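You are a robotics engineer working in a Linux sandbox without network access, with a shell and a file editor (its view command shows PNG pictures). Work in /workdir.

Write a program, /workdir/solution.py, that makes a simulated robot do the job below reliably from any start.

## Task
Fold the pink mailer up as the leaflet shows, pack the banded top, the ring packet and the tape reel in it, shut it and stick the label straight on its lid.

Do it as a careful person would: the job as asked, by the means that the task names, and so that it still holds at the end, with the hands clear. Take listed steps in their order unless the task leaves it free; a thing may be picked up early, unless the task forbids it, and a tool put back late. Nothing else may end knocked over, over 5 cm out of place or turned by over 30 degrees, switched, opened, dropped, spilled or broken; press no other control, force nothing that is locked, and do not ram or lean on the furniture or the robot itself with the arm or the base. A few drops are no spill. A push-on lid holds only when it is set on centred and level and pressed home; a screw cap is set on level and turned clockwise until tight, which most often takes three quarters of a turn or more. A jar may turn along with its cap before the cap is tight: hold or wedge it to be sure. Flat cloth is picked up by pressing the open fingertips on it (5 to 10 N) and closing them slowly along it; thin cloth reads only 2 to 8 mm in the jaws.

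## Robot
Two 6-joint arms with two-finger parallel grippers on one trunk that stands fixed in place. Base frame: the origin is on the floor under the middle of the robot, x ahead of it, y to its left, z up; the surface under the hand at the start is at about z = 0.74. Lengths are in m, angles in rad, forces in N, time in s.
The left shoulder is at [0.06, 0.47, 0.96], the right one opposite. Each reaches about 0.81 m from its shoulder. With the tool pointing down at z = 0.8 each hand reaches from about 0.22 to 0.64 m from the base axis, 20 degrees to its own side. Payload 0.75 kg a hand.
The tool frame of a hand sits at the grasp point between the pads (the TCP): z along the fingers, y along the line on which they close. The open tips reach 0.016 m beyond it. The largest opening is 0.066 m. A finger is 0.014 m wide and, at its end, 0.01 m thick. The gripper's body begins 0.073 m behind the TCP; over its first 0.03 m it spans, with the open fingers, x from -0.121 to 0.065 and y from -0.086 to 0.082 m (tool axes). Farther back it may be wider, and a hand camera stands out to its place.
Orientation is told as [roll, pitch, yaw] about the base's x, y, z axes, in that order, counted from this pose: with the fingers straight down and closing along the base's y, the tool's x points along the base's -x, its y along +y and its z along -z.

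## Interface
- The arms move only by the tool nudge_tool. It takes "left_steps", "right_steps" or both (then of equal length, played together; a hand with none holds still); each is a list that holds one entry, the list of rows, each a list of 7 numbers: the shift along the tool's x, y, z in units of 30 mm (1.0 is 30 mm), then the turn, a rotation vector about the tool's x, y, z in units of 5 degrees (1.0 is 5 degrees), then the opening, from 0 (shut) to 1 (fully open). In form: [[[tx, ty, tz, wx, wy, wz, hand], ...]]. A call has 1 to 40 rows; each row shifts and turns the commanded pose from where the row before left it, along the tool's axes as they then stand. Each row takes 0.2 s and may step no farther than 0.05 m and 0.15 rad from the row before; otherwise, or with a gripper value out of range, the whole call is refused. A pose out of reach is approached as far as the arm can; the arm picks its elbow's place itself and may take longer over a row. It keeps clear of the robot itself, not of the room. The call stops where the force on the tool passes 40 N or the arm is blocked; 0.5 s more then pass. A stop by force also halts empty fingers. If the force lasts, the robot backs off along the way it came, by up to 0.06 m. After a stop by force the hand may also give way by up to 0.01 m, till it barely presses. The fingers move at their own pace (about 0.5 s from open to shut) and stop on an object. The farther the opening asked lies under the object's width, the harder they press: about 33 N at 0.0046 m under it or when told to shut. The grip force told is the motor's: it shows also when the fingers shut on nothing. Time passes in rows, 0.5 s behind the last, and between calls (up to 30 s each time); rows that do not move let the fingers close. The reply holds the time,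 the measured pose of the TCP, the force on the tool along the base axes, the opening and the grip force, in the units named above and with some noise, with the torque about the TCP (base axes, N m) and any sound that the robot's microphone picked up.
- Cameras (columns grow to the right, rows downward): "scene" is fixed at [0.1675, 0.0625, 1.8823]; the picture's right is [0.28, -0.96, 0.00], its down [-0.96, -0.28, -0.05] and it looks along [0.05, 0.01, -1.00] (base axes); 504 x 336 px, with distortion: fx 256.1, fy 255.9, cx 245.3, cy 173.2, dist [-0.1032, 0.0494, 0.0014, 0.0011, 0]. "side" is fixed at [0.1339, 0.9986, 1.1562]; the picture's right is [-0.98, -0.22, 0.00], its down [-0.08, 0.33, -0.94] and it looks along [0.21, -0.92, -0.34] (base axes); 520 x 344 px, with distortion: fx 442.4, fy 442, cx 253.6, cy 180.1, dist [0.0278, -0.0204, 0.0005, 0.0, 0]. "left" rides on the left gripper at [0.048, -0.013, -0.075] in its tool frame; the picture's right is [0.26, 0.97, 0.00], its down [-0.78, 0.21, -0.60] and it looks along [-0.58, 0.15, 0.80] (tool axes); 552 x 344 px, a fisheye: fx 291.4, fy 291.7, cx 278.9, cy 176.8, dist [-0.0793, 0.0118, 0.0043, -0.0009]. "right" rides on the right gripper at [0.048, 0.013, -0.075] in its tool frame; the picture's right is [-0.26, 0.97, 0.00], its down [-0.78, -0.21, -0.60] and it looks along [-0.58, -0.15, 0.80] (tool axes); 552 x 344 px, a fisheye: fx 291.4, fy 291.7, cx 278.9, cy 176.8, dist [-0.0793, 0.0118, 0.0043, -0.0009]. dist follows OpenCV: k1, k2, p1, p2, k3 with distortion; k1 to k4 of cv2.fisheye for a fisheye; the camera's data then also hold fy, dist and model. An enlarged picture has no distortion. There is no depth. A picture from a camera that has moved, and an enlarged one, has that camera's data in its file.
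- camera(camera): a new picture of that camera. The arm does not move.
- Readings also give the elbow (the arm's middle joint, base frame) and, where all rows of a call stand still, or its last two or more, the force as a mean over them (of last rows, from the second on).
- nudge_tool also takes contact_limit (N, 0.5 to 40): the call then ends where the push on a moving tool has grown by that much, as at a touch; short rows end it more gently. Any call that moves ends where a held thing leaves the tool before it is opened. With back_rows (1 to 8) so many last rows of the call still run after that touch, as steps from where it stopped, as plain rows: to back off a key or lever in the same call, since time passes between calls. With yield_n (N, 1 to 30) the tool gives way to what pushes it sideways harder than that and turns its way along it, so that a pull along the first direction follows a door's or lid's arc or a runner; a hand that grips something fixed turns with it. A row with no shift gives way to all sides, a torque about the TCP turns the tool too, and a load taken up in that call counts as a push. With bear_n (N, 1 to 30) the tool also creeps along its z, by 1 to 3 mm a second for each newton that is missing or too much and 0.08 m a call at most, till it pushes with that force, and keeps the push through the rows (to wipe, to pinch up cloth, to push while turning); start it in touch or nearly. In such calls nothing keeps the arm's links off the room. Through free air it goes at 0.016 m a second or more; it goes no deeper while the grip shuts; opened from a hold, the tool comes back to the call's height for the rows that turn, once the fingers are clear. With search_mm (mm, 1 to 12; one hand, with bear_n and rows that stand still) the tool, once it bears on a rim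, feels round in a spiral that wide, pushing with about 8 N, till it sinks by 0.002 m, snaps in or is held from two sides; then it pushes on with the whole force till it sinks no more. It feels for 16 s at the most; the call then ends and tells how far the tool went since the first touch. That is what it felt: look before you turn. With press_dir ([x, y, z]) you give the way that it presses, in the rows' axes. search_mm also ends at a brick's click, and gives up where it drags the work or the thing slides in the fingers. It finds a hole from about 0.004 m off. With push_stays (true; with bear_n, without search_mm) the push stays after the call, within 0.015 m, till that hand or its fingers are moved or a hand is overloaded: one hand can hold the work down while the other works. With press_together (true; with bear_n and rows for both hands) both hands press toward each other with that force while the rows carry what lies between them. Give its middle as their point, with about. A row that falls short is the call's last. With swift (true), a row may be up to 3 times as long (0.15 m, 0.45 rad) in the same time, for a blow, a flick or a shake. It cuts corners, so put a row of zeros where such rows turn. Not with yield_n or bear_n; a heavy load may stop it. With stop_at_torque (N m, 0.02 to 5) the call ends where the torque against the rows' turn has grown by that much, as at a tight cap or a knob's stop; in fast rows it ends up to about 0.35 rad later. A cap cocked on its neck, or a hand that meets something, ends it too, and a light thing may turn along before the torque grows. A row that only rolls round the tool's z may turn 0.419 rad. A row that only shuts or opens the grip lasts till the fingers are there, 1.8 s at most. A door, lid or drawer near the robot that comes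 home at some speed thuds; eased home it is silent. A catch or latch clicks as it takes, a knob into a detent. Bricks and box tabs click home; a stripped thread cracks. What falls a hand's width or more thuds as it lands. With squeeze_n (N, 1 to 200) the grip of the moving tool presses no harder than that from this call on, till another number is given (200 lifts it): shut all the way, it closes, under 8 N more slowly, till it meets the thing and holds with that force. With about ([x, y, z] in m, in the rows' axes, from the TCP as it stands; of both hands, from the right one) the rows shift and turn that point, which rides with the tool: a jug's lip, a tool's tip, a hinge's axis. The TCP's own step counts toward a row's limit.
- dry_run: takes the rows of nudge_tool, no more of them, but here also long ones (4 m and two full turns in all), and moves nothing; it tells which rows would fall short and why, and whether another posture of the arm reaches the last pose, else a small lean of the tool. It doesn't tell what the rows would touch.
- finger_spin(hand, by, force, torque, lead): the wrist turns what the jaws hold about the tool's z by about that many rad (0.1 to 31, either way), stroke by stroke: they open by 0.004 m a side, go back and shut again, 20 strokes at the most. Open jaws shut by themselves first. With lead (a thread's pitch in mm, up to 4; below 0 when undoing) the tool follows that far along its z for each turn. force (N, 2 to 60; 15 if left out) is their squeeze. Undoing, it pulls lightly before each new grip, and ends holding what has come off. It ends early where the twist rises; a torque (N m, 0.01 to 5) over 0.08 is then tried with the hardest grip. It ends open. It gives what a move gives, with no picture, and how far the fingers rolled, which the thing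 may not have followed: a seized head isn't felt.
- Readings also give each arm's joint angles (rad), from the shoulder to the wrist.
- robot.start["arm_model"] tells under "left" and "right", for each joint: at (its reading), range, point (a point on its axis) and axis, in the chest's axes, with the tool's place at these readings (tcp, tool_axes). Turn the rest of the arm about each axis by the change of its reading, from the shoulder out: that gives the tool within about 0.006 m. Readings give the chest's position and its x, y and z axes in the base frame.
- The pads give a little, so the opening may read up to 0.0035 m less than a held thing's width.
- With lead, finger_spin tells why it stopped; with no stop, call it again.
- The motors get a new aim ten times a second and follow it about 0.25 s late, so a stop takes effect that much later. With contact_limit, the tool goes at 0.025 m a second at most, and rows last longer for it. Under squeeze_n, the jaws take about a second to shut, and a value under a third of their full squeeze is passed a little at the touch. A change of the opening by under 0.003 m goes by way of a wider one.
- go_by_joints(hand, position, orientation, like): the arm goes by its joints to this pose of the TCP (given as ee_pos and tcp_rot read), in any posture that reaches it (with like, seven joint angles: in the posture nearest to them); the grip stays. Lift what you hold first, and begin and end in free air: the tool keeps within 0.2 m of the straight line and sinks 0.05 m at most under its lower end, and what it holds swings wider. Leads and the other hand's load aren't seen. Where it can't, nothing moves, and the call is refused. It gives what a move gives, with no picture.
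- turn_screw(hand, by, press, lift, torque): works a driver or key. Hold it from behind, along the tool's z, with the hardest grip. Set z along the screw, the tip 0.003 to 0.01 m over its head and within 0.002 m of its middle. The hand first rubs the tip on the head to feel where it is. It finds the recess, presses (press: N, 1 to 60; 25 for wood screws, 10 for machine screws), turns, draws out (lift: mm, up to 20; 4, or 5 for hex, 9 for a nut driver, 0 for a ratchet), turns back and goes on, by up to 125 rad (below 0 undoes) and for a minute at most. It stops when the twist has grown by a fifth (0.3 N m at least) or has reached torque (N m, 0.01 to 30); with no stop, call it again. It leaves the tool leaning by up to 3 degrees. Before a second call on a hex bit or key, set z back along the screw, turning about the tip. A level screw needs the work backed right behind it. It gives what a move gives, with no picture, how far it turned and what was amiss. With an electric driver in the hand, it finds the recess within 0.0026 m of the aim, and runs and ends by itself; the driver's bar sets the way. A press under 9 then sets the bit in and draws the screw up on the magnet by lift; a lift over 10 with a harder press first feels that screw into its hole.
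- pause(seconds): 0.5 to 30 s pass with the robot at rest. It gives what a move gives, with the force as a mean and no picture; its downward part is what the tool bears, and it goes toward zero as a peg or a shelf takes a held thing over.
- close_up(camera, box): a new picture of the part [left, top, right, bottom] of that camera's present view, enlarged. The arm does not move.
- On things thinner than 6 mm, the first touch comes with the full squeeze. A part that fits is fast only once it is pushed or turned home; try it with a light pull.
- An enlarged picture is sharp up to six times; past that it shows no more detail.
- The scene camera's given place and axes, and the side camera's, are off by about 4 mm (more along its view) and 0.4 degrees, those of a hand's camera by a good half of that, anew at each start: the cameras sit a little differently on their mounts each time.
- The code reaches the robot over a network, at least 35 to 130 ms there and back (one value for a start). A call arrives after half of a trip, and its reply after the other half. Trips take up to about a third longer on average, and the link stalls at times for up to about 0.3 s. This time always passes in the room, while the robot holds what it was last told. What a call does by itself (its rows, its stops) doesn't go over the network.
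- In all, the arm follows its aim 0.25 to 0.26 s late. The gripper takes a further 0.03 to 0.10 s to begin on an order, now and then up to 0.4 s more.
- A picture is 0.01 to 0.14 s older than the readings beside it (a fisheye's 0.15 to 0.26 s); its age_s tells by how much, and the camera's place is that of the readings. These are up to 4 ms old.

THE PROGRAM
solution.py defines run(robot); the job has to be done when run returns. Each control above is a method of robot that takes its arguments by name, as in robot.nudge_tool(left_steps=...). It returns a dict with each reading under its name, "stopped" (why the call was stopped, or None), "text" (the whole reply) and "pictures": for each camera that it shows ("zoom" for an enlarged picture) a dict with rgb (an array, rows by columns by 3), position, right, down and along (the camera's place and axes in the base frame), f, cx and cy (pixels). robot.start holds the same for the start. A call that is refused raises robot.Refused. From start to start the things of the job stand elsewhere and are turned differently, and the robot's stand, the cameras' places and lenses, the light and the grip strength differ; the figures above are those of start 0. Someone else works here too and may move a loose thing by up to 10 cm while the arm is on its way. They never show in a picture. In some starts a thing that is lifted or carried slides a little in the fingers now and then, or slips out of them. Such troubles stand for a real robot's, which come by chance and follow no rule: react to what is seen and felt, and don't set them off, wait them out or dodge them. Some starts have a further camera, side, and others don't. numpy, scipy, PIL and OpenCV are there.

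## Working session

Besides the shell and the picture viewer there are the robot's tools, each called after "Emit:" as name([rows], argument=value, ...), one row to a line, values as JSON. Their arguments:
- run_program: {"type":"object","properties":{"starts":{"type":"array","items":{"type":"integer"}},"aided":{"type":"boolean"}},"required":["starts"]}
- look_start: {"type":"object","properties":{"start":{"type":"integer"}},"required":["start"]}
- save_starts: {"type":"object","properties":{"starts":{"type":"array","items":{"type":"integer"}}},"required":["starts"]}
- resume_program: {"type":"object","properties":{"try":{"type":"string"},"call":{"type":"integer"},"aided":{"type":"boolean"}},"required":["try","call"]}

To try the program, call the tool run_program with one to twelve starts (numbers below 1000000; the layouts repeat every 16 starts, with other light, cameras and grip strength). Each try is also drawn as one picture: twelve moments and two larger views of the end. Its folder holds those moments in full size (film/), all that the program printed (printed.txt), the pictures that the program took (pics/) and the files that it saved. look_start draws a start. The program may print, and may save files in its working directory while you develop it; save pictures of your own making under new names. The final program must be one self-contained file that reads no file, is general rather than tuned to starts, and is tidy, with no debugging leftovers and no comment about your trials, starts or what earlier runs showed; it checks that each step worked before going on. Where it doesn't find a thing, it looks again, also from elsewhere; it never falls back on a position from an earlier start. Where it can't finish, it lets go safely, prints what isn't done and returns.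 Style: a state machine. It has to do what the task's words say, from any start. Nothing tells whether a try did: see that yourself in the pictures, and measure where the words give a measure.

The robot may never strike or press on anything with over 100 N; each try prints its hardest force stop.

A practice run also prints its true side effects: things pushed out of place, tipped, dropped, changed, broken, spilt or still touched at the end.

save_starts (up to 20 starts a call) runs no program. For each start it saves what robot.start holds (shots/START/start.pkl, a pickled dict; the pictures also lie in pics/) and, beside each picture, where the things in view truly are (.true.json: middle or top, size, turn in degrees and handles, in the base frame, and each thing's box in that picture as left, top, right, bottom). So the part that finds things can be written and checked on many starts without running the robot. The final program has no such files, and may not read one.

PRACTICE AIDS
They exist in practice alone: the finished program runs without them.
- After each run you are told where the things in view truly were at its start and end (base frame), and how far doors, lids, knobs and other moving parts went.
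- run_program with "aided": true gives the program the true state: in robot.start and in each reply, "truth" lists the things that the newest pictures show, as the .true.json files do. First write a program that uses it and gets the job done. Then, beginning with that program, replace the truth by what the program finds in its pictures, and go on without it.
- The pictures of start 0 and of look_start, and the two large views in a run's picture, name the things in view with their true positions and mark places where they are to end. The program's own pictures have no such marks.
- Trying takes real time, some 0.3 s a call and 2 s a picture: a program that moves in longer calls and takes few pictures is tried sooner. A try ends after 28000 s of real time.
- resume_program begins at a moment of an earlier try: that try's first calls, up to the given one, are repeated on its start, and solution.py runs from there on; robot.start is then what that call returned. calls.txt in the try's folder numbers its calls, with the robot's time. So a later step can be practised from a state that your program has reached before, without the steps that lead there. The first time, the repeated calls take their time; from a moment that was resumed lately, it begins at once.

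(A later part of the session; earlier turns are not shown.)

```bash
cd /workdir; cat src/b_move.py
```

```text
# ---------------------------------------------------------------- moving and looking

# Postures, as joint angles to stay near.
PLAIN = vec(1, 0.5, 1.5, 0, 1, 0)
CAMERA_AHEAD = vec(1, 0.5, 1.5, 0, 1, -2.5)
SIDE_ON = vec(0.5, 0.8, 1.6, -1.6, -0.9, 1.5)


def tool(azimuth, tilt, spin=0):
    """Tool axes in the mailer's frame, for a right hand. The hand leans by `tilt` degrees toward `azimuth`
    (0 is right, -90 the front); with no spin the fingers close level and the camera is underneath."""
    return rot_z(np.radians(azimuth)) @ rot_y(np.radians(tilt)) @ np.diag([1.0, -1, -1]) @ rot_z(np.radians(spin))


def pad_tool(facing, out, side=0, camera=-90):
    """Tool axes with the fingers closing along the azimuth `facing`. The hand leans that way by `out` degrees, and by
    `side` degrees toward its camera, which stands `camera` degrees round from there."""
    return rot_z(np.radians(facing)) @ rot_y(np.radians(out)) @ tool(camera, side)


def pad_corner(R, grip, outward):
    """From the middle of the hand: the lower corner of the outer finger's pad, with the height of the lowest point."""
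    y = R[:, 1] * np.sign(R[:, 1] @ outward)
    corner = 33 * grip * y - 7 * R[:, 0] * np.sign(R[2, 0].round(6))
    return corner + EZ * min(0, 10 * y[2])


def finger_shape(fingers):
    """Points on the edges of the fingers named by 1 and -1 (mm, in the tool's axes, from the inner edge of the end)."""
    z = np.arange(0, 90, 2.0)
    wide, thick = np.minimum(28, 7 + z * 0.32), np.clip(0.45 * z, 10, 26)
    return np.concatenate([np.c_[sx * x, sy * y, -z] for sx in (1, -1) for sy in fingers
                           for x, y in ((wide, 0 * z), (7 + 0 * z, thick), ((wide + 7) / 2, thick / 2))])


def against(R, folds, panels, uv, finger=0, grip=0.0, face=-1):
    """Where the hand is when a finger (0 for both, shut) touches, over `uv`, the outer face of some panels that lie
    in one plane. With face=1 it is the inner face."""
    axes, shift = panel_frames(folds)[panels[0]]
    points = finger_shape([finger] if finger else [1, -1]) @ R.T @ axes + vec(*uv, 0)
    outlines = [np.array(PANELS[name][3], np.float32) for name in panels]
    over = [any(cv2.pointPolygonTest(o, (u, v), False) >= 0 for o in outlines) for u, v, _ in points]
    height = CARD * (face > 0) - face * (face * points[over, 2]).min()
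    return axes @ vec(*uv, height) + shift - R[:, 1] * 33 * grip * finger


class Way:
    """A waypoint of the fingertips in the base frame. What is left out stays as it was."""

    def __init__(self, p=None, R=None, grip=None, force=None, speed=0.08, rows=1):
        self.p, self.R, self.grip, self.force, self.speed, self.rows = p, R, grip, force, speed, rows


class Body:
    """Both arms and the cameras."""

    def __init__(self, robot):
        self.robot = robot
        self.arms = {h: Arm(h, robot.start) for h in HANDS}
        self.scene = View(robot.start["pictures"]["scene"])
        self.scene.camera, self.scene_error = "scene", np.zeros(6)
        self.clicks = 0

    def call(self, name, **arguments):
        try:
            reply = getattr(self.robot, name)(**arguments)
        except self.robot.Refused as refusal:
            raise Refusal(str(refusal))
        self.clicks += len(re.findall(r"heard:.*click", reply["text"]))
        if "left_joint angles" in reply:
            for arm in self.arms.values():
                arm.read(reply)
        return reply

    def halted(self):
        for arm in self.arms.values():
            arm.halted()

    def by_joints(self, hand, p, R, like):
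        """Go through free air by the joints. This also ties the commanded pose to a known one."""
        arm = self.arms[hand]
        q = arm.solve(p, R, like)
        require(q is not None, "the %s hand cannot reach a pose it needs" % hand)
        command = q - arm.offset - arm.trail(q, 0)
        tcp, axes = arm.chain(command, arm.TO_TCP)[:2]
        reply = self.call("go_by_joints", hand=hand, position=tcp.tolist(), like=np.insert(command, 2, 0).tolist(),
                          orientation=Rotation.from_matrix(axes @ DOWN).as_euler("xyz").tolist())
        if reply["stopped"]:
            self.halted()
            raise Trouble(reply["stopped"])
        arm.command, arm.aim, arm.force, arm.bias, arm.travel = command, arm.q, np.zeros(3), np.zeros(6), np.zeros(6)
        arm.lean = np.clip((q - arm.q) / (arm.trail(q, 0) - arm.trail(q, 1)), -1, 1)

    def jump(self, hand, p, R, like=PLAIN):
        """Go through free air; where there is no direct way, by way of a pose above the goal."""
        try:
            self.by_joints(hand, p, R, like)
        except Refusal:
            with suppress(Refusal):
                self.by_joints(hand, vec(0.33, -0.36 * SIGN[hand], 1.05), DOWN, PLAIN)
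            with suppress(Trouble):
                self.by_joints(hand, vec(p[0], p[1], max(p[2], 1.0)), R, like)
            self.by_joints(hand, p, R, like)

    def leg(self, arm, state, way):
        """A function giving (p, R, grip, force) part of the way to a waypoint, and how many rows it needs."""
        q, grip0, force0 = state
        p0, R0 = arm.pose(q)
        p1, R1 = p0 if way.p is None else way.p, R0 if way.R is None else way.R
        grip1, force1 = grip0 if way.grip is None else way.grip, force0 if way.force is None else way.force
        twist = turn_of(R0.T @ R1)
        rows = max(way.rows, np.linalg.norm(p1 - p0) / (0.2 * way.speed), np.linalg.norm(twist) / 0.09,
                   np.linalg.norm(force1 - force0) / 4)
        notches = max(1, int(abs(grip1 - grip0) / 0.065))
        return (lambda t: (p0 + (p1 - p0) * t, R0 @ turn(twist * t),
                           grip1 + (grip0 - grip1) * np.floor((1 - t) * notches + 0.49) / notches,
                           force0 + (force1 - force0) * t)), int(np.ceil(rows - 1e-6))

    def plan(self, ways):
        """Joint angles, grips and forces, row by row, for lists of waypoints that the hands pass together."""
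        state = {h: (self.arms[h].aim, self.arms[h].grip, self.arms[h].force) for h in ways}
        steps = {h: [] for h in ways}
        for i in range(max(map(len, ways.values()))):
            legs = {h: self.leg(self.arms[h], state[h], w[i] if i < len(w) else Way()) for h, w in ways.items()}
            n = max(rows for _, rows in legs.values())
            for rows in (n, 2 * n, 4 * n):
                paths = {h: self.joint_path(self.arms[h], state[h][0], part, rows) for h, (part, _) in legs.items()}
                if all(paths.values()):
                    break
            else:
                raise Trouble("a hand cannot follow its path")
            for h, path in paths.items():
                steps[h] += path
                state[h] = path[-1]
        return steps

    @staticmethod
    def joint_path(arm, q, part, rows):
        path = []
        for t in np.arange(1, rows + 1) / rows:
            p, R, grip, force = part(t)
            before, q = q, arm.solve(p, R, q)
            if q is None or np.abs(q - before).max() > 0.2:
                return None
            path.append((q, grip, force))
        return path

    def move(self, ways, free=False, holding=False, **options):
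        """Pass the waypoints. `free` says that the hands end touching nothing, `holding` that they carry a thing."""
        steps = self.plan(ways)
        for h in steps:
            self.arms[h].travel = np.zeros(6)
            if free:
                self.arms[h].bias = np.zeros(6)
        first = 0
        while first < max(map(len, steps.values())):
            rows = {h + "_steps": [[self.arms[h].row_to(*s) for s in steps[h][first:first + 40]]] for h in steps}
            try:
                stopped = self.call("nudge_tool", **rows, **options)["stopped"]
            except Refusal as refusal:
                stopped = str(refusal)
            if not stopped:
                first += 40
                continue
            for h, arm in self.arms.items():
                steps.setdefault(h, [(arm.aim, arm.grip, arm.force)] * max(map(len, steps.values())))
            self.halted()
            row = re.search(r"in row (\d+)", stopped)
            require(row and "held thing left" in stopped and not holding, stopped)
            first += max(1, int(row.group(1)) - 1)
        for h in ways if free else ():
            self.arms[h].learn()

    def error(self, hand):
        """How far the fingertips are from where they were sent."""
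        arm = self.arms[hand]
        return arm.pose()[0] - arm.pose(arm.aim)[0]

    def settle(self, *hands, within=1.5 * MM):
        """Work off what friction has left of the last move. Only for hands that touch nothing."""
        for _ in range(3):
            off = [h for h in hands if np.linalg.norm(self.error(h)) > within]
            if not off:
                return
            rows = {}
            for h in off:
                arm = self.arms[h]
                goal, miss = arm.aim, arm.q - arm.aim
                sliding = (miss * arm.lean < 0) & (np.abs(arm.lean) > 0.9)
                arm.bias += 0.5 * miss * sliding
                arm.aim = goal + miss * (np.abs(miss) > 0.0008)
                rows[h + "_steps"] = [[arm.row_to(goal, arm.grip, arm.force)]]
            self.call("nudge_tool", **rows)

    def picture(self, camera, box=None):
        if box is None:
            view = View(self.call("camera", camera=camera)["pictures"][camera])
        else:
            view = View(self.call("close_up", camera=camera, box=[int(round(x)) for x in box])["pictures"]["zoom"])
        view.camera = camera
        view.reading = self.arms[camera].reading if camera in self.arms else None
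        self.correct(view)
        view.hide([hull for hand, arm in self.arms.items() if hand != camera for hull in arm.hulls()])
        return view

    def correct(self, view):
        """Put the camera of a view where it truly was."""
        R, t = view.told
        if view.camera in self.arms:
            arm = self.arms[view.camera]
            view.R, view.t = hand_camera(arm, view, arm.offset, arm.mount)
        elif view.camera == "scene":
            view.R, view.t = turn(self.scene_error[:3]) @ R, t + self.scene_error[3:]

    def from_above(self, points, margin=0.02):
        """An enlarged scene picture that holds these points."""
        q = self.scene.project(points)
        pad = margin * self.scene.data["f"] / np.linalg.norm(np.mean(points, 0) - self.scene.t)
        h, w = self.scene.light.shape
        low, high = np.maximum(q.min(0) - pad, 0), np.minimum(q.max(0) + pad, [w, h])
        return self.picture("scene", [*low, *high])


def hand_camera(arm, view, offset, mount):
    p0, R0 = arm.pose(view.reading)
    p1, R1 = arm.pose(view.reading + offset)
    return R1 @ turn(mount[:3]) @ R0.T @ view.told[0], p1 + R1 @ (R0.T @ (view.told[1] - p0) + mount[3:])


def find_blank(view):
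    """The place of the flat blank, by laying its shape over the pink of a picture in all turns."""
    cell = 0.004
    xs, ys = np.arange(-0.1, 0.85, cell), np.arange(-0.6, 0.6, cell)
    q = view.project(np.stack(np.meshgrid(xs, ys, [TABLE + CARD * MM], indexing="ij"), -1)[:, :, 0])
    score = (view.sample(view.evidence, q) * view.inside(q)).astype(np.float32)
    half = np.array([p for line in BLANK_HALF for p in line])
    shape = np.r_[half, half[::-1] * [-1, 1]]
    best = (-np.inf,)
    for yaw in np.radians(np.arange(-70, 71, 2)):
        pattern = np.zeros((161, 161), np.float32)
        corners = np.c_[shape, np.zeros(len(shape))] @ rot_z(yaw - np.pi / 2).T * MM / cell + 80
        cv2.fillPoly(pattern, [np.round(corners[:, 1::-1]).astype(np.int32)], 1)
        fit = cv2.filter2D(score, -1, pattern, borderType=cv2.BORDER_CONSTANT) / pattern.sum()
        i, j = np.unravel_index(fit.argmax(), fit.shape)
        best = max(best, (fit[i, j], xs[i], ys[j], yaw))
    return fit_blank(view, Place(*best[1:])) if best[0] > 0.5 else None


def fit_blank(view, place, reaches=(10, 5, 3)):
    P, N = blank_outline()
    for reach in reaches:
        seen, edge, normal = view.match_outline(place.at(P), N @ place.R.T, reach)
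        if seen.sum() < 60:
            return None
        fit = least_squares(lambda x: ((view.project(Place(*x).at(P[seen])) - edge) * normal).sum(1), place.x,
                            loss="cauchy", f_scale=reach / 8, x_scale=0.01)
        place = Place(*fit.x)
    return place


def locate_camera(view, place):
    """Move a view's camera to where the flat blank says it is; gives the weight matrix of that pose, or None."""
    P, N = blank_outline()
    P, N = place.at(P), N @ place.R.T
    for reach in (36, 24, 14, 8, 5, 4):
        seen, edge, normal = view.match_outline(P, N, reach)
        if seen.sum() < 40:
            return None

        def misfit(x):
            q = view.project(P[seen], turn(x[:3]) @ view.R, view.t + x[3:])
            return np.r_[((q - edge) * normal).sum(1), x[:3] * 3, x[3:] * 30]

        fit = least_squares(misfit, np.zeros(6), loss="soft_l1" if reach > 10 else "cauchy", f_scale=reach / 10,
                            x_scale=0.01)
        view.R, view.t = turn(fit.x[:3]) @ view.R, view.t + fit.x[3:]
    if (np.abs(fit.fun[:-6]) < 0.5).sum() < max(90, 0.75 * seen.sum()):
        return None
    spread = np.linalg.inv(fit.jac.T @ fit.jac) * 0.36 + np.diag([0.001 ** 2] * 3 + [0.0003 ** 2] * 3)
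    return np.linalg.cholesky(np.linalg.inv(spread)).T


def calibrate_arms(body, place, views):
    """Fit the joints' offsets, the cameras' mounts and the blank's place to located hand pictures."""
    def misfit(x):
        true, out = Place(*(place.x + x[24:])), []
        spin = true.R @ place.R.T
        for view, weight in views:
            own = x[:12] if view.camera == "left" else x[12:24]
            R, t = hand_camera(body.arms[view.camera], view, own[:6], own[6:])
            out += list(weight @ np.r_[turn_of(spin @ view.R @ R.T), true.at(place.local(view.t)) - t])
        return np.r_[out, x / np.r_[np.tile([0.015, 0.006, 0.008, 0.04, 0.04, 0.04] + [0.003] * 6, 2), [0.01] * 3]]

    while True:
        require(all(sum(view.camera == hand for view, _ in views) > 2 for hand in HANDS), "the hands' cameras did not see the blank")
        fit = least_squares(misfit, np.zeros(27), loss="soft_l1", x_scale=0.01)
        errors = np.sqrt(np.mean(fit.fun[:-27].reshape(-1, 6) ** 2, 1))
        if errors.max() < 2.5:
            break
        views.pop(errors.argmax())
    for arm, own in zip(body.arms.values(), (fit.x[:12], fit.x[12:24])):
        arm.aim = arm.aim + own[:6] - arm.offset
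        arm.offset, arm.mount = own[:6], own[6:]
    return Place(*(place.x + fit.x[24:]))


def calibrate_scene(body, place, view):
    """Fit the scene camera's pose to a picture of the blank at a known place."""
    P, N = blank_outline()
    P, N = place.at(P), N @ place.R.T
    for reach in (14, 6, 3):
        seen, edge, normal = view.match_outline(P, N, reach)

        def misfit(x):
            q = view.project(P[seen], turn(x[:3]) @ view.told[0], view.told[1] + x[3:])
            return np.r_[((q - edge) * normal).sum(1), x / 0.005]

        body.scene_error = least_squares(misfit, body.scene_error, loss="soft_l1", f_scale=0.5, x_scale=0.01).x
        body.correct(view)
    body.correct(body.scene)


def body_clearance(p, R, points):
    """How far (mm) some points are from the gripper's rail, camera and bracket."""
    local = (points - p) @ R / MM
    return min(np.linalg.norm(np.maximum(0, np.maximum(low - local, local - high)), axis=1).min()
               for low, high in Arm.PARTS[:3])


BASE_EDGE = np.array([(x, y, 0.833) for x in (0.10, 0.12, 0.14, 0.16, 0.18) for y in np.arange(-0.7, 0.7, 0.02)])
```

```bash
cd /workdir; sed -n 1,370p src/c_work.py
```

```text
# ---------------------------------------------------------------- the hands' work

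# Where a hand presses the mailer down: fingertips, tool axes, opening, and how far aside it comes in.
HOLDS = {"floor": (vec(0, -15, 6), tool(0, 33), 0, 0), "floor front": (vec(0, -28, 6), tool(0, 33), 0, 0),
         "front": (vec(20, -75, 6), tool(0, 22, -90), 0, 0), "flap": (vec(142, 0, 6), tool(0, 33), 1, 0),
         "side": (vec(75, -14, 80), tool(0, 36), 0.72, 25)}
FLAP_END, FLAP_GRIP = (232.8, -22), (215, -22)
CARRY_HEIGHT = TABLE + 0.145


class Anchor:
    """A hand that presses the mailer down, with its pose and the mailer's place at one moment."""

    def __init__(self, arm, spot, place):
        self.arm, self.hand, self.spot, self.place = arm, arm.hand, spot, place
        self.p, self.R = arm.pose()

    def place_now(self):
        """The card has gone where the hand has."""
        p, R = self.arm.pose()
        yaw = turn_of(R @ self.R.T)[2]
        return Place(*(p + rot_z(yaw) @ (self.place.origin - self.p))[:2], self.place.x[2] + yaw)

    def pose_for(self, goal):
        return goal.at(self.place.local(self.p)), goal.R @ self.place.R.T @ self.R


class Work:
    """The motions of the job, and what is known of the mailer. Poses in the mailer's frame are written for the right
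    hand; the left hand's are their mirror images."""

    def __init__(self, robot):
        self.body = Body(robot)
        self.arms = self.body.arms
        self.place = None
        self.folds = {}
        self.loose = {}
        self.anchor = None
        self.carried = {}

    def way(self, hand, p=None, R=None, force=None, place=None, **rest):
        place = place or self.place
        mirror = np.diag([SIGN[hand], 1.0, 1.0])
        return Way(None if p is None else place.at(mirror @ p),
                   None if R is None else place.R @ mirror @ R @ np.diag([1.0, SIGN[hand], 1.0]),
                   force=None if force is None else place.R @ mirror @ force, **rest)

    def tip(self, hand):
        return self.place.local(self.arms[hand].pose()[0]) * [SIGN[hand], 1, 1]

    def miss(self, hand):
        """How far (mm) the fingertips are from where they were sent."""
        return self.body.error(hand) @ self.place.R / MM * [SIGN[hand], 1, 1]

    def point(self, panel, uv, folds):
        """Where a point of a panel is with these folds."""
        R, t = panel_frames(folds)[panel]
        return R @ vec(*uv, CARD / 2) + t

    def go(self, hand, *ways, free=False, **options):
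        self.body.move({hand: [self.way(hand, **w) for w in ways]}, free, **options)

    def fly(self, hand, p, R, like=PLAIN):
        way = self.way(hand, p, R)
        self.body.jump(hand, way.p, way.R, like)

    def park(self, hand):
        p = vec(0.30, -0.42 * SIGN[hand], 1.03)
        if np.linalg.norm(self.arms[hand].pose()[0] - p) > 0.01:
            self.body.jump(hand, p, DOWN)

    # -- letting go

    def put_back(self, hand):
        if hand in self.carried:
            p, R, width = self.carried.pop(hand)
            if self.arms[hand].width > width:
                here = self.arms[hand].pose()[0]
                self.body.move({hand: [Way(vec(*here[:2], max(here[2], CARRY_HEIGHT))), Way(vec(*p[:2], CARRY_HEIGHT), R),
                                       Way(p + 0.02 * EZ), Way(p + 0.002 * EZ, speed=0.03)]}, holding=True)

    def withdraw(self, hand):
        arm = self.arms[hand]
        p, R = arm.pose()
        if p[2] < TABLE + 0.26:
            grip = max(arm.grip, min(1, arm.width / 0.066 + 0.2))
            self.body.move({hand: [Way(p, R, grip, 0 * EZ, rows=3), Way(rows=2)]}, squeeze_n=200)
            self.body.move({hand: [Way(p - 0.09 * R[:, 2], speed=0.05)]})
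            self.body.move({hand: [Way(p - 0.09 * R[:, 2] + 0.05 * EZ)]})

    def let_go(self):
        """Put back what is carried, open the fingers, draw both hands out and park them; a pressing hand goes last."""
        last, self.anchor = self.anchor and self.anchor.hand, None
        for hand in sorted(HANDS, key=lambda h: h == last):
            for step in (self.put_back, self.withdraw, self.park):
                with suppress(Trouble):
                    step(hand)

    # -- finding and calibrating

    def limber(self):
        """Move both hands up, down, out and in through free air, to learn their joints' friction."""
        for x, y, z in ((0.36, 0.26, 0.93), (0.36, 0.26, 0.96), (0.40, 0.21, 0.96), (0.40, 0.21, 0.92), (0.36, 0.26, 0.94),
                        (0.39, 0.22, 0.92), (0.39, 0.22, 0.96), (0.35, 0.27, 0.96), (0.35, 0.27, 0.92), (0.30, 0.42, 1.03)):
            self.body.move({h: [Way(vec(x, -y * SIGN[h], z), DOWN, 1, speed=0.1)] for h in HANDS}, free=True)

    def overlook(self, hand, x, y):
        """A picture of the table round a point, taken from above with a hand's camera."""
        R = DOWN @ rot_y(np.radians(20))
        self.body.jump(hand, vec(x - 0.04, y, 1.03), R)
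        return self.body.picture(hand)

    def search_blank(self):
        """The flat blank's place, and an enlarged scene picture of it."""
        rough = find_blank(self.body.picture("scene"))
        for hand in HANDS:
            if rough is None:
                rough = find_blank(self.overlook(hand, 0.36, -0.1 * SIGN[hand]))
                self.park(hand)
        require(rough, "the flat mailer was not found")
        above = self.body.from_above(rough.at(blank_outline()[0]))
        place = fit_blank(above, rough)
        require(place, "the flat mailer was not found")
        return place, above

    def blank_views(self, hand):
        """Pictures of the blank from several sides, each with its camera located by it."""
        views, square = [], Place(*self.place.x[:2], 0)
        ways = [self.way(hand, vec(u, v, w), tool(*angles), place=square, speed=0.12) for u, v, w, *angles in (
            (80, -10, 150, -60, 20, 30), (40, 60, 110, -80, 35, 0), (90, 40, 100, 20, 30, 80),
            (110, 0, 140, -30, 10, -30), (70, -20, 90, -70, 30, -70), (30, 30, 130, -30, 35, -20))]
        self.body.jump(hand, ways[0].p, ways[0].R)
        for way in ways:
            with suppress(Trouble):
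                self.body.move({hand: [way, Way(rows=2)]}, free=True)
                view = self.body.picture(hand)
                views.append((view, locate_camera(view, self.place)))
        self.park(hand)
        return [(view, weight) for view, weight in views if weight is not None]

    def look(self, spans=None, least=0.55):
        """Find the mailer from above, with its loose folds and those in `spans`, each within its span of angles."""
        spans = {**self.loose, **(spans or {})}

        def picture(place, margin):
            poses = self.folds, {**self.folds, **{name: low for name, (low, _) in spans.items()}}
            return self.body.from_above(np.concatenate([rim_points(place, f, self.body.scene.t) for f in poses]), margin)

        found = measure_mailer(picture(self.place, 0.05), self.place, self.folds, spans)
        if found[2] < 0.75:
            rough = find_mailer(picture(self.place, 0.16), self.place, self.folds)
            found = max(found, measure_mailer(picture(rough, 0.05), rough, self.folds, spans), key=lambda f: f[2])
        require(found[2] > least, "the mailer does not look as it should")
        self.place, self.folds, _ = found
        if self.anchor:
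            self.anchor = Anchor(self.anchor.arm, self.anchor.spot, self.place)

    def look_aside(self, hand, spans):
        """Measure folds from the side with a hand's camera."""
        self.fly(hand, vec(182, 0, 238), tool(0, 35))
        self.go(hand, dict(grip=1, rows=3))
        self.folds = measure_mailer(self.body.picture(hand), self.place, self.folds, spans)[1]

    # -- holding the mailer down and moving it

    def pin(self, hand, spot):
        """Stand the fingertips on the card and press."""
        p, R, grip, aside = HOLDS[spot]
        self.fly(hand, p + [aside, 0, 90], R)
        self.go(hand, dict(p=p + [aside, 0, 25], R=R, grip=grip), dict(p=p + 10 * EZ), free=True)
        self.body.settle(hand)
        self.go(hand, dict(p=p, speed=0.02), dict(force=-14 * EZ))
        self.anchor = Anchor(self.arms[hand], spot, self.place)

    def unpin(self):
        anchor, self.anchor = self.anchor, None
        self.place = anchor.place_now()
        self.body.move({anchor.hand: [Way(*anchor.pose_for(self.place), force=0 * EZ)]})
        p, aside = self.tip(anchor.hand), HOLDS[anchor.spot][3]
        self.go(anchor.hand, dict(p=p + [aside / 2, 0, 25], speed=0.04), dict(p=p + [aside, 0, 90]), free=True)

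    def hands_off(self):
        if self.anchor:
            self.park(other(self.anchor.hand))
            self.unpin()
        for hand in HANDS:
            self.park(hand)

    def hold(self, hand, spot):
        """Have one hand press the mailer down and the other one out of the way, and look."""
        if self.anchor and (self.anchor.hand, self.anchor.spot) == (hand, spot):
            self.park(other(hand))
        else:
            self.hands_off()
            self.look()
            self.pin(hand, spot)
        expected = self.place
        self.look()
        require(np.linalg.norm(self.place.origin - expected.origin) < 0.02, "the mailer has moved under the hand")

    def drag(self, goal):
        """Bring the mailer to a place with the hand that presses it down."""
        if np.abs((goal.x - self.place.x) / [0.01, 0.015, 0.08]).max() > 1:
            pull = 3 * unit(goal.origin - self.place.origin)
            self.body.move({self.anchor.hand: [Way(force=pull - 10 * EZ), Way(*self.anchor.pose_for(goal), speed=0.05),
                                               Way(force=-14 * EZ)]})
            self.place = self.anchor.place_now()
            self.look()
            require(np.linalg.norm(self.place.origin - goal.origin) < 0.025, "the mailer did not slide along")

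    def shove(self, goal):
        """Drag the flat blank toward a place, with the shut fingers of each hand on a side flap."""
        start = self.place
        end = Place(*goal.x[:2], start.x[2] + np.clip(goal.x[2] - start.x[2], -0.36, 0.36))
        lag = np.clip(end.x - start.x, [-0.009, -0.004, -0.035], [0.009, 0.004, 0.035])
        stance = Place(np.clip(start.x[0], 0.29, 0.35), start.x[1], 0)

        def stand(height, place=start, **rest):
            ways = {h: self.way(h, vec(95, 0, height), tool(0, 15, 90), place=stance, **rest) for h in HANDS}
            return {h: Way(place.at(start.local(w.p)), place.R @ start.R.T @ w.R, 0, w.force, w.speed)
                    for h, w in ways.items()}

        def both(*steps, free=False):
            self.body.move({h: [s[h] for s in steps] for h in HANDS}, free)

        for hand, way in stand(90).items():
            if np.linalg.norm(turn_of(way.R.T @ self.arms[hand].pose()[1])) > 0.5:
                self.body.jump(hand, way.p, way.R)
        both(stand(90, speed=0.15), stand(12), free=True)
        both(stand(4, speed=0.03), stand(4, force=-6 * EZ))
        both(*[stand(4, Place(*x), speed=0.05) for x in np.linspace(start.x, end.x + lag, 4)[1:]])
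        both(stand(4, end, force=0 * EZ), stand(40, end))
        self.place = end

    # -- getting hold of a side flap

    def lift_edge(self, hand, far):
        """Lay the outer finger's pad against the end of a flat side flap and bend it up by friction: a little, which
        leaves its edge just off the table, or far. Tells whether the edge came along."""
        arm, R, grip, push = self.arms[hand], pad_tool(0, 5), 0.85, -7 * EX
        start = vec(*FLAP_END, -1) - pad_corner(R, grip, EX)

        def raised(a):
            shift = self.point("right inner", FLAP_END, {"right top": a}) - self.point("right inner", FLAP_END, {})
            return dict(p=start + shift, speed=0.06,
                        force=panel_frames({"right top": a})["right inner"][0] @ push * np.interp(a, [20, 45], [1, 0.5]))

        self.go(hand, dict(p=start + [6, 0, 10], R=R, grip=grip), free=True)
        self.body.settle(hand)
        unloaded = arm.width
        self.go(hand, dict(p=start + 6 * EX, speed=0.02), dict(p=start - 2 * EX, force=push, rows=3),
                dict(p=start + [-2, 0, 7], rows=10), raised(12 if far else 8))
        caught = self.miss(hand)[0] > -5.5 and arm.width - unloaded > 0.3 * MM
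        rise = [raised(a) for a in np.linspace(18, 48, 5)] if caught and far else []
        away = rise[-1]["p"] + 26 * EX if rise else start + [12, 0, 14]
        self.go(hand, *rise, dict(p=away, force=0 * EZ), dict(p=start + [14, 0, 25]), free=True)
        return caught

    def pinch_flap(self, hand):
        """Swing up the end of a side flap and shut the fingers on it. The other hand presses the card down."""
        def raised(a, away=0):
            R = pad_tool(0, np.interp(a, [16, 62], [12, 28]))
            edge = self.point("right inner", FLAP_END, {"right top": a})
            return dict(p=edge - 26.4 * R[:, 1] * np.sign(R[0, 1]) + 15 * R[:, 2] + away * EX, R=R, grip=0.8, speed=0.06,
                        force=vec(-cosd(a), 0, -sind(a)) * np.interp(a, [30, 55], [4, 0]) * (away == 0))

        self.fly(hand, vec(*FLAP_GRIP, 90), pad_tool(0, 8))
        if self.folds.pop(hand + " top", 0) < 10:
            for far in (False, True):
                require(any(self.lift_edge(hand, far) for _ in range(5)), "the edge of the %s side flap did not rise" % hand)
        self.go(hand, raised(16, 10), free=True)
        self.go(hand, dict(raised(16), rows=3), *[raised(a) for a in np.linspace(16, 62, 7)[1:]])
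        self.go(hand, dict(p=self.point("right inner", FLAP_GRIP, {"right top": 62}), grip=0.12, rows=5), dict(grip=0),
                dict(rows=2))
        self.check_pinch(hand)
        self.folds[hand + " top"] = 15

    def check_pinch(self, hand):
        require(self.arms[hand].width > 1.2 * MM, "the %s hand does not hold the card" % hand)

    # -- the back and front walls

    def fork(self, a, crease="back"):
        """The right hand's pose with the lid between its open fingers, when the back wall stands at this angle, or
        when the whole blank is raised by this angle about the front crease."""
        R, grip = tool(0, 60, np.interp(a, [10, 146], [80, -35])), np.interp(a, [100, 101], [1, 0.5])
        p = against(R, {"back": a}, ["lid"], (60, np.interp(a, [30, 100], [171, 151])), -1, grip)
        if crease == "front":
            p = p + 98 * vec(0, cosd(a) - 1, sind(a))
        return dict(p=np.maximum(p, [-np.inf, -np.inf, 41]), R=R, grip=grip)

    def enter_fork(self, a):
        entry = self.fork(a)
        self.fly("right", vec(200, 100, 200), entry["R"], SIDE_ON + [0, 0, 0, 0, 0, 0.7])
        self.go("right", dict(entry, p=entry["p"] + [95, 0, 30]), dict(entry, p=entry["p"] + [90, 0, 0]),
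                dict(entry, speed=0.05), free=True)
        require(np.linalg.norm(self.miss("right")) < 10, "no finger got under the lid")

    def swing_fork(self, start, end, crease="back"):
        angles = np.linspace(start, end, int(abs(end - start) / 9) + 2)[1:]
        self.go("right", *[self.fork(a, crease) for a in angles], free=True)

    def leave_fork(self, a):
        leave = self.fork(a)
        self.go("right", dict(p=leave["p"] - 110 * leave["R"][:, 2]), free=True)

    def tip_blank(self):
        """Tip the blank about its front edge by the pinched left flap, and hand it over to a finger under the lid."""
        p, R = self.tip("left"), pad_tool(0, 28)
        pitch, pivot = turn(np.radians(10) * EX), vec(0, -121, 0)
        tipped = dict(p=pitch @ (p - pivot) + pivot + 2 * EZ, R=pitch @ R, speed=0.04)
        self.go("left", tipped)
        self.place = Place(max(self.place.x[0], 0.33), *self.place.x[1:])
        self.go("left", tipped)
        self.check_pinch("left")
        self.enter_fork(0)
        self.go("left", dict(p=p + 15 * EZ, R=R, speed=0.04), dict(grip=0.6), dict(p=p + 15 * EZ - 70 * R[:, 2]))

    def break_creases(self):
        """With a finger under the lid, bend the creases of both long walls, so that these stay off the table."""
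        self.pin("left", "front")
        self.swing_fork(6, 58, "front")
        self.swing_fork(58, 10, "front")
        self.unpin()
        self.folds["front"] = 15
        self.pin("left", "floor front")
        self.swing_fork(15, 78)
        self.swing_fork(78, 20)
        self.leave_fork(20)
        self.folds["back"] = 30

    def overfold_back(self, angle):
        rest = self.folds["back"]
        self.enter_fork(rest - 10)
        self.swing_fork(rest - 10, angle)
        self.body.call("pause", seconds=20)
        self.swing_fork(angle, 68)
        self.leave_fork(68)
        self.folds["back"] = 80

    def overfold_front(self, angle):
        def push(a):
            R = pad_tool(-90, np.interp(a, [50, 110], [10, 32]), 8, 90)
            if a < 65:
                p = self.point("front", (30, -121.3), {"front": a}) - pad_corner(R, 0.5, -EY)
                p = p + R[:, 2] * np.interp(a, [12, 22], [10, 17])
            else:
                p = against(R, {"front": a}, ["front"], (25, -104), 1, 0.5)
            along = vec(0, cosd(a), -sind(a))
            return dict(p=p, R=R, grip=0.5, speed=0.06, force=along * np.interp(a, [25, 55], [4, 0]))

        rest = np.clip(self.folds["front"], 12, 64)
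        entry, leave = dict(push(rest), force=0 * EZ), push(68)
        self.fly("right", entry["p"] + [0, -8, 80], entry["R"])
        self.go("right", dict(entry, p=entry["p"] + [0, -8, 30]), dict(entry, p=entry["p"] + [0, -8, 0]), free=True)
        self.go("right", dict(push(rest), rows=3), *[push(a) for a in np.linspace(rest, 70, 7)[1:]])
        self.go("right", *[push(a) for a in np.linspace(70, angle, 9)[1:]], free=True)
        self.body.call("pause", seconds=20)
        self.go("right", *[push(a) for a in np.linspace(angle, 68, 7)[1:]], dict(p=leave["p"] - 50 * leave["R"][:, 2]),
                dict(p=vec(190, -100, 150)), free=True)
        self.folds["front"] = 78

    def erect(self, hand, wall):
        """Push a long wall in from outside until it is upright."""
        R, panel, uv = (tool(-10, 30), "front", (35, -110)) if wall == "front" else (tool(20, 60), "right wing", (86, 138))
        away = EY if wall == "back" else -EY

        def touch(a):
```

```bash
cd /workdir; sed -n 371,710p src/c_work.py
```

```text
            return against(R, {wall: a}, [panel], uv)

        before, after = touch(self.folds[wall]) + 12 * away, touch(86) + 14 * away
        aside = vec(20, 0, 50) if wall == "front" else vec(85, 10, 20)
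        self.fly(hand, before + aside + [40, 0, 60], R)
        self.go(hand, dict(p=before + aside, R=R, grip=0), dict(p=before), free=True)
        self.go(hand, dict(p=touch(95), speed=0.04), dict(rows=3))
        self.go(hand, dict(p=after, speed=0.04), dict(p=after + aside), dict(p=after + aside + [40, 0, 60], speed=0.12), free=True)
        self.folds[wall] = 86

    # -- the ears and the side walls

    def push_ear(self, hand, wall, angle=116):
        """Push an ear in with the shut fingers, low down, so that its wall stays as it stands."""
        ear = "right %s ear" % wall

        def push(a, force=0):
            R, folds = tool(np.interp(a, [0, 80], [10, -20]) if wall == "back" else -20, 50, 10), {**self.folds, ear: a}
            return dict(p=against(R, folds, [ear], (113, 62 if wall == "back" else -62)), R=R, grip=0, speed=0.06,
                        force=force * panel_frames(folds)[ear][0][:, 2])

        entry = push(0)
        aside = entry["p"] + [0, 12 if wall == "back" else -12, 0]
        if self.tip(hand)[2] > 150:
            self.fly(hand, aside + [60, 0, 70], entry["R"])
        self.go(hand, dict(entry, p=aside + [35, 0, 35], speed=0.1), dict(entry, p=aside), free=True)
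        self.go(hand, *[push(a, np.interp(a, [0, 40], [0, 5])) for a in np.linspace(0, angle, 9)], dict(rows=5))
        self.go(hand, push(60), dict(p=push(60)["p"] + [45, 0, 25]), free=True)
        self.folds["%s %s ear" % (hand, wall)] = 60

    def spread_ears(self, hand):
        """Push in between two folded ears and spread the fingers, so that the ears stay in by themselves."""
        self.go(hand, dict(p=vec(150, -10, 70), R=tool(-12, 52), grip=0.62), dict(p=vec(122, 0, 22)), free=True)
        self.go(hand, dict(p=vec(52, 0, 18), force=-4 * EX, speed=0.05))
        entered = np.linalg.norm(self.miss(hand)) < 15
        if entered:
            self.go(hand, dict(grip=0.82, rows=4), dict(rows=8))
            self.folds.update({hand + " front ear": 84, hand + " back ear": 84})
        self.go(hand, dict(grip=0.55, force=0 * EZ), dict(p=vec(115, 0, 24), speed=0.05), dict(p=vec(170, -20, 100)), free=True)
        require(entered, "the %s ears are not folded in" % hand)

    def stand_flap(self, hand):
        """Stand the pinched side flap upright, which leaves it standing half way."""
        def held(outer, top):
            folds = {"right outer": outer, "right top": top / 2, "right inner": top / 2}
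            return dict(p=self.point("right inner", FLAP_GRIP, folds), R=pad_tool(0, 90 - outer - top), speed=0.06)

        self.go(hand, *[held(*x) for x in np.linspace((10, 52), (88, 4), 8)[1:]], dict(rows=5))
        self.go(hand, *[held(*x) for x in np.linspace((88, 4), (48, 22), 4)[1:]], dict(grip=0.5))
        self.go(hand, dict(p=self.tip(hand) + [25, 0, 45]), free=True)
        self.folds.update({hand + " outer": 45, hand + " top": 8, hand + " inner": 8})

    def die(self, u, w, lean, grip, spin=0, **rest):
        """The hand over a side wall, with the end of its outer pad at u and w; `spin` turns it about the inner pad."""
        R = pad_tool(0, lean, -4, 90)
        inner = vec(u, -16, w) - 66 * grip * R[:, 1] * np.sign(R[0, 1])
        R = R @ rot_z(np.radians(spin))
        return dict(p=inner + 33 * grip * R[:, 1] * np.sign(R[0, 1]), R=R, grip=grip, **{"speed": 0.05, **rest})

    def fly_die(self, hand, *pose):
        way = self.die(*pose)
        self.fly(hand, way["p"], way["R"], CAMERA_AHEAD)

    def roll_flap(self, hand):
        """Push a side flap up and roll its inner wall over with one finger, while the other backs its outer wall,
        then press the two together and slide the tab into its slot."""
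        die, clicks = self.die, self.body.clicks
        self.fly_die(hand, 280, 190, 33, 1, 55)
        self.go(hand, die(265, 120, 33, 1, 55, speed=0.1), die(255, 56, 33, 1, 55, speed=0.1), free=True)
        self.go(hand, die(135, 54, 33, 1, 28), die(92, 42, 25, 0.9, 10), die(85, 36, 0, 0.7), die(85, 20, 0, 0.58), free=True)
        self.folds.update({hand + " outer": 90, hand + " top": 82, hand + " inner": 98})
        for _ in range(3):
            self.go(hand, die(85, 22, 0, 0.35, rows=3), die(84.5, 25, 0, 0.14, rows=3), dict(grip=0), dict(rows=2),
                    squeeze_n=200)
            self.go(hand, dict(rows=3), die(82, 20, 0, 0, force=-15 * EZ, rows=6), dict(rows=3), squeeze_n=6)
            self.go(hand, dict(force=0 * EZ), die(85, 22, 0, 0.35), squeeze_n=200)
            if self.body.clicks > clicks:
                break
        self.go(hand, dict(grip=0.5), die(96, 100, 0, 0.5, speed=0.08), free=True)

    def carry(self, hand, goal):
        """Take the mailer by a rolled side wall and slide it to a place."""
        self.fly_die(hand, 96, 170, 0, 0.5)
        self.go(hand, self.die(96, 100, 0, 0.5, speed=0.1), self.die(96, 45, 0, 0.5), free=True)
        self.go(hand, dict(grip=0), dict(rows=2))
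        path = [Place(*x) for x in np.linspace(self.place.x, goal.x, 5)[1:]]
        self.place = goal
        self.go(hand, *[self.die(80, 46, 0, 0, place=place) for place in path], dict(grip=0.5), dict(rows=2),
                self.die(96, 100, 0, 0.5), free=True)

    # -- the goods

    def table_views(self):
        """Pictures of the table, first its left side, with the left arm out of the way; each with its corners."""
        self.body.jump("left", vec(0.16, 0.62, 1.05), rot_z(0.9) @ DOWN)
        for low, high in (((0.19, 0.14), (0.62, 0.72)), ((0.19, -0.35), (0.62, 0.3))):
            yield self.body.from_above(corners(low, high, TABLE), 0), low, high
        for y in (0.55, 0.35, 0.15, -0.05):
            yield self.overlook("left", 0.38, y), (0.19, y - 0.16), (0.62, y + 0.16)

    def search_good(self, name):
        for view, low, high in self.table_views():
            spot = find_good(view, name, low, high, TABLE + 0.014)
            if spot is not None:
                return spot
        raise Trouble("the %s was not found" % name)

    def grasp_turn(self, name, spot, posture):
        """The turn of the left hand over a thing that keeps it clear of the room and is nearest to a posture."""
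        arm, p = self.arms["left"], vec(*spot[:2], TABLE + 0.004)
        room = np.r_[BASE_EDGE, rim_points(self.place, self.folds, self.body.scene.t)]
        options = []
        for yaw in spot[2] + np.radians(np.arange(0, 360, 15 if name == "tape reel" else 180)):
            R = rot_z(yaw) @ DOWN
            q = arm.solve(p, R, posture)
            if q is not None and abs(q[5]) < 2.85:
                options.append((abs(q[5] - posture[5]) + max(0, 25 - body_clearance(p, R, room)) / 3, yaw, q))
        require(options, "the %s is out of reach" % name)
        return min(options, key=lambda option: option[0])[1:]

    def pick(self, name, spot, posture):
        """Look at a thing from above with the hand's camera, and lift it."""
        body, arm = self.body, self.arms["left"]
        yaw, q = self.grasp_turn(name, spot, posture)
        R, grip = rot_z(yaw) @ DOWN, min(1, (GOODS[name][1] + 13) / 66)
        tilted = R @ rot_y(np.radians(20))
        body.jump("left", vec(*spot[:2], TABLE + 0.2) - tilted @ vec(0.048, 0, -0.091), tilted, q)
        view = body.picture("left")
        seen = find_good(view, name, spot[:2] - 0.09, spot[:2] + 0.09, TABLE + 0.02, MM)
        require(seen is not None and np.linalg.norm(seen[:2] - spot[:2]) < 0.02, "the %s is not where it was" % name)
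        if name != "tape reel":
            R = rot_z(yaw + wrap(seen[2] - yaw, np.pi)) @ DOWN
        fingers = [seen[:2] + side * (33 * grip + 4) * MM * R[:2, 1] for side in (1, -1)]
        p = vec(*seen[:2], TABLE + 0.003 + BOARD * any(on_board(view, finger) for finger in fingers))
        body.move({"left": [Way(p + 0.07 * EZ, R, grip), Way(p + 0.028 * EZ, speed=0.05)]}, free=True)
        body.settle("left")
        body.move({"left": [Way(p, speed=0.04)]})
        require(body.error("left")[2] < 0.008, "the fingers did not get round the %s" % name)
        body.move({"left": [Way(grip=0, rows=4), Way(rows=2)]}, squeeze_n=200)
        self.check_held(name)
        self.carried["left"] = p, R, 0.005
        body.move({"left": [Way(vec(*p[:2], CARRY_HEIGHT))]}, holding=True)
        self.check_held(name)

    def check_held(self, name):
        require(abs(self.arms["left"].width / MM - GOODS[name][1]) < 8, "the %s is not in the hand" % name)

    def move_aside(self, name, spots, plan, least_y):
        spot = spots.pop(name)
        goal = free_spot(plan, name, spot, spots, least_y)
        self.pick(name, spot, PLAIN)
        self.body.move({"left": [Way(goal + 0.1 * EZ), Way(goal + 0.02 * EZ), Way(goal + 0.002 * EZ, speed=0.03)]}, holding=True)
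        del self.carried["left"]
        self.body.move({"left": [Way(grip=1, rows=3), Way(rows=2), Way(goal + 0.12 * EZ)]}, free=True)

    def lay_in(self, name, spot):
        """Pick one of the goods up and lay it in the mailer, on top of those before it."""
        p, R, near = {"banded top": (vec(0, 9, 42), pad_tool(-90, 20, 0, 90), PLAIN),
                      "ring packet": (vec(0, 6, 25), pad_tool(0, 0, -12, 90), CAMERA_AHEAD),
                      "tape reel": (vec(0, 6, 41), pad_tool(0, 0, -12, 90), CAMERA_AHEAD)}[name]
        arm, release, over = self.arms["left"], self.way("left", p, R), p - (125 - p[2]) * R[:, 2]
        posture = arm.solve(release.p, release.R, near)
        self.pick(name, spot, near if posture is None else posture)
        self.go("left", dict(p=vec(200, -40, 145), R=R, speed=0.1), dict(p=over), holding=True)
        self.body.settle("left")
        self.go("left", dict(p=p, speed=0.05), holding=True)
        self.check_held(name)
        require(np.linalg.norm(self.miss("left")) < 10, "the %s did not go into the mailer" % name)
        del self.carried["left"]
        self.go("left", dict(grip=(arm.width + 0.009) / 0.066, rows=3), dict(rows=2), dict(p=over, speed=0.06), free=True)
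        self.body.picture("left")
        self.go("left", dict(p=vec(200, -40, 145), speed=0.12), free=True)

    # -- shutting the lid

    def beside(self, panel, u, v, d, rise, folds, **rest):
        """The hand coming from the side, `rise` degrees off level, closing across a panel, `d` mm before its point (u, v)."""
        R, t = panel_frames({**self.folds, **folds})[panel]
        return dict(p=R @ vec(u, v, CARD / 2 + d) + t, R=R @ turn(-np.pi / 2 * EX) @ tool(0, 90 - rise), **rest)

    def roll_tuck(self, hand):
        """Take the tuck flap from the side and roll it over."""
        def at(lid, tuck, u=55, **rest):
            return self.beside("tuck", u, 255, 0, 4, {"lid": lid, "tuck": tuck}, speed=0.06, **rest)

        lid, tuck = self.folds.get("lid", 0), self.folds.get("tuck", 0)
        self.fly(hand, at(lid, tuck, 170)["p"] + 20 * EZ, at(lid, tuck)["R"], SIDE_ON)
        self.go(hand, at(lid, tuck, 150, grip=0.6), at(lid, tuck, 90), free=True)
        self.body.settle(hand)
        self.go(hand, at(lid, tuck), dict(grip=0.12, rows=3), dict(grip=0), dict(rows=2), squeeze_n=12)
        self.check_pinch(hand)
        self.go(hand, *[at(lid + (24 - lid) * t ** 0.7, tuck + (102 - tuck) * t) for t in np.linspace(0, 1, 9)[1:]])
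        self.go(hand, at(16, 78), at(8, 54), dict(grip=0.5, rows=3), at(8, 54, 175), free=True, squeeze_n=200)
        self.folds.update(lid=8, tuck=54)

    def pinch_wing(self, hand):
        """Sweep a wing in with the front finger till the rear one is behind the lid, and pinch it flat."""
        def at(u, s, d, grip=0.55, speed=0.05, **rest):
            return self.beside("lid", u, 122.2 + s, d, 30, {}, grip=grip, speed=speed, **rest)

        self.fly(hand, at(190, 90, -38)["p"], at(190, 90, -38)["R"], SIDE_ON)
        self.go(hand, at(190, 90, -38), at(116, 52, -38), free=True)
        self.body.settle(hand)
        self.go(hand, at(116, 52, -28), at(110, 53, -7), at(97, 55, 7), at(79, 57, 12), at(60, 56, 10), at(54, 56, 8, 0.35),
                at(54, 56, 3, 0.13, rows=4), dict(rows=18), squeeze_n=200)
        self.go(hand, at(56, 56, 10), at(115, 62, 10), at(190, 100, 10, speed=0.1), free=True)
        self.folds[hand + " wing"] = 88

    def astride(self, lid, tuck=None, lean=10):
        """The hand over the ridge between lid and tuck flap: its front fingertip on the flap, its rear one on the lid.
        With no angle for the flap, only the rear one touches."""
        R, grip = pad_tool(-90, lean, 25, 90), 1 if tuck is None else 0.72
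        frames = panel_frames({"back": 90, "lid": lid, "tuck": tuck or 0})
        front = -R[:, 1] * np.sign(R[1, 1])

        def touch(panel, finger):
            axes, shift = frames[panel]
            ends = [finger * (33 * grip + y) * front + x * R[:, 0] for x in (-7, 7) for y in (0, 10)]
            return axes[:, 2], axes[:, 2] @ shift - max(ends @ axes[:, 2])

        def along(panel, finger, v):
            axes, shift = frames[panel]
            return axes[:, 1], v + axes[:, 1] @ (shift - finger * 33 * grip * front)

        if tuck is None:
            conditions, force = [touch("lid", -1), along("lid", -1, 172)], -8 * EZ
        else:
            conditions, force = [touch("tuck", 1), along("tuck", 1, 263) if lid < 20 else touch("lid", -1)], 0 * EZ
        return dict(p=np.linalg.solve(*zip((EX, -45), *conditions)), R=R, grip=grip, force=force, speed=0.04)

    def tuck_in(self, hand):
        """Steer the tuck flap in behind the front wall while the other hand backs the box, and press the lid down."""
        stop, R = other(hand), tool(25, 60)
        behind = against(R, {"back": 87}, ["back"], (55, 79))
        self.fly(stop, behind + [100, 10, 70], R)
        self.go(stop, dict(p=behind + [50, 12, 15], R=R, grip=0), dict(p=behind + [0, 8, 0]), free=True)
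        self.body.settle(stop)
        self.go(stop, dict(p=behind, speed=0.02))
        lid = self.folds["lid"] + self.folds["back"] - 90
        first = self.astride(lid, self.folds["tuck"])
        first["p"][1] += 73 * cosd(self.folds["back"])
        self.fly(hand, first["p"] + [30, 0, 45], first["R"])
        self.go(hand, dict(first, p=first["p"] + 12 * EZ), free=True)
        self.body.settle(hand)
        path = [(3, 68), (7, 82), (12, 96), (20, 106), (30, 110), (42, 110), (54, 110), (64, 109)]
        self.go(hand, first, *[self.astride(max(a, lid), tuck) for a, tuck in path])
        self.go(hand, self.astride(72, None, -5), self.astride(82, None, -20), self.astride(94, None, -20), dict(rows=10))
        self.go(hand, dict(force=0 * EZ), dict(p=self.tip(hand) + [20, 0, 60]), dict(p=vec(120, -36, 170), speed=0.12), free=True)
        self.go(stop, dict(p=behind + [10, 7, 0]), dict(p=behind + [100, 10, 70]), free=True)
        self.folds.update(lid=95, tuck=82)

    def press_lid(self, hand):
        """Press the lid home near its front edge."""
        def at(lid):
            return dict(p=against(R, {"back": 83, "lid": lid}, ["lid"], (0, 198)), R=R, grip=0, speed=0.04)

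        R, lid = tool(-30, 15), min(self.folds["lid"], 90)
        self.fly(hand, at(lid)["p"] + [20, 0, 70], R)
        self.go(hand, dict(at(lid), p=at(lid)["p"] + 12 * EZ), free=True)
        self.body.settle(hand)
        self.go(hand, *[at(a) for a in np.linspace(lid, 97, 5)], dict(force=-6 * EZ), dict(rows=15))
        self.go(hand, dict(force=0 * EZ), dict(p=at(97)["p"] + [20, 0, 70], speed=0.06), free=True)
        self.folds.update(lid=97, tuck=82)

    # -- the label

    def search_label(self):
        """Look for the label on its feeder, first with the right arm out of the way, then with that hand's camera."""
        self.body.jump("right", vec(0.16, -0.62, 1.05), rot_z(-0.9) @ DOWN)
        for low, high in (((0.19, -0.62), (0.52, -0.15)), ((0.17, -0.8), (0.66, 0.1))):
            label = find_label(self.body.from_above(corners(low, high, FEEDER_TOP), 0), low, high)
            if label:
                return label
        for y in (-0.5, -0.3):
            label = find_label(self.overlook("right", 0.35, y), (0.19, y - 0.16), (0.55, y + 0.16))
            if label:
                return label
        raise Trouble("the label was not found")

    def peel(self, label):
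        """Look at the label with the hand's camera, pinch the corner that overhangs the feeder, and lift it off."""
        over = self.way("right", vec(20, -45, 160), tool(0, 20, 90), place=label)
        self.body.jump("right", over.p, over.R)
        self.go("right", dict(grip=1, rows=3))
        seen = find_label(self.body.picture("right"), label.x[:2] - 0.09, label.x[:2] + 0.09, MM,
                          np.degrees(label.x[2]) + vec(-6, 0, 6))
        require(seen, "the label is not where it was")
        R, p = tool(0, 60, 90), vec(*LABEL_PINCH, 75)
        entry = self.way("right", p - 60 * R[:, 2] + [0, -15, 15], R, place=seen)
        self.body.jump("right", entry.p, entry.R, SIDE_ON)
        self.go("right", dict(p=p + [35, -8, 4], R=R, grip=0.3, place=seen), free=True)
        self.body.settle("right")
        self.go("right", dict(p=p, speed=0.03, place=seen), dict(grip=0, rows=3), dict(rows=3),
                dict(p=p + [0, -2, 45], speed=0.03, place=seen), dict(p=p + [0, 0, 85], place=seen), squeeze_n=200)
        self.carried["right"] = seen.at(p + 20 * EZ), seen.R @ R, -1

    def label_goal(self):
        return self.point("lid", (20, 169.7), self.folds) + CARD / 2 * EZ

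    def see_label(self, centre, slope):
        """How far a label over the lid is from a point, and its turn."""
        view = self.body.from_above(self.place.at(centre + corners((-60, -60), (60, 60), 0)))
        found = fit_label(view, self.place, centre, slope)
        require(found is not None, "the label does not show over the lid")
        return found

    def lay_label(self):
        """Line the held label up over the lid by eye, tack it with the other hand, and let go."""
        goal = vec(*self.label_goal()[:2], 76)
        R, p = tool(0, 75, 90), goal + [LABEL_PINCH[0] - 4, LABEL_PINCH[1], 14]
        self.go("right", dict(p=p + [120, 0, 65], R=R, speed=0.1), dict(p=p + 16 * EZ), free=True)
        for _ in range(4):
            self.body.settle("right", within=MM)
            miss = self.see_label(goal + [1, 0, self.tip("right")[2] - 84], vec(0.38, -0.06)) + [0, 0, LABEL_DROOP]
            back = rot_z(-miss[2])
            p, R = goal + back @ (vec(*self.tip("right")[:2], p[2]) - goal - [miss[0], miss[1], 0]), back @ R
            if np.abs(miss / [3, 1.2, 0.015]).max() < 1:
                break
            self.go("right", dict(p=p + 16 * EZ, R=R, speed=0.03), free=True)
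        self.go("right", dict(p=p, R=R, speed=0.02))
        del self.carried["right"]
        tack = goal * [-1, 1, 1] + [19, 0, 4]
        self.fly("left", tack + [60, 0, 80], tool(0, 30))
        self.go("left", dict(p=tack + 12 * EZ, R=tool(0, 30), grip=0.7), free=True)
        self.body.settle("left")
        self.go("left", dict(p=tack, speed=0.02), dict(force=-6 * EZ), dict(rows=3))
        self.go("right", dict(p=p + 4 * EZ, grip=0.15, rows=3), dict(rows=2), dict(p=p + [30, 0, 4], speed=0.02),
                dict(p=p + [90, 0, 40]), free=True)
        self.go("left", dict(force=0 * EZ), dict(p=tack + [10, 0, 50]), free=True)

    def dab(self, middle):
        """Press the label down all over with the shut fingertips."""
        R, ways = tool(0, 5), []
        for k, u in enumerate((22, 7, -7, -22)):
            for v in vec(-32, -11, 11, 32) * (-1) ** k:
                p = middle * [-1, 1, 1] + [u, v, 0]
                ways += [dict(p=p + 9 * EZ, R=R, grip=0), dict(p=p, speed=0.04), dict(force=-6 * EZ), dict(rows=2),
                         dict(p=p + 9 * EZ, force=0 * EZ)]
        self.fly("left", ways[0]["p"] + 60 * EZ, R)
        self.go("left", *ways, dict(p=ways[-1]["p"] + 60 * EZ), free=True)
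```

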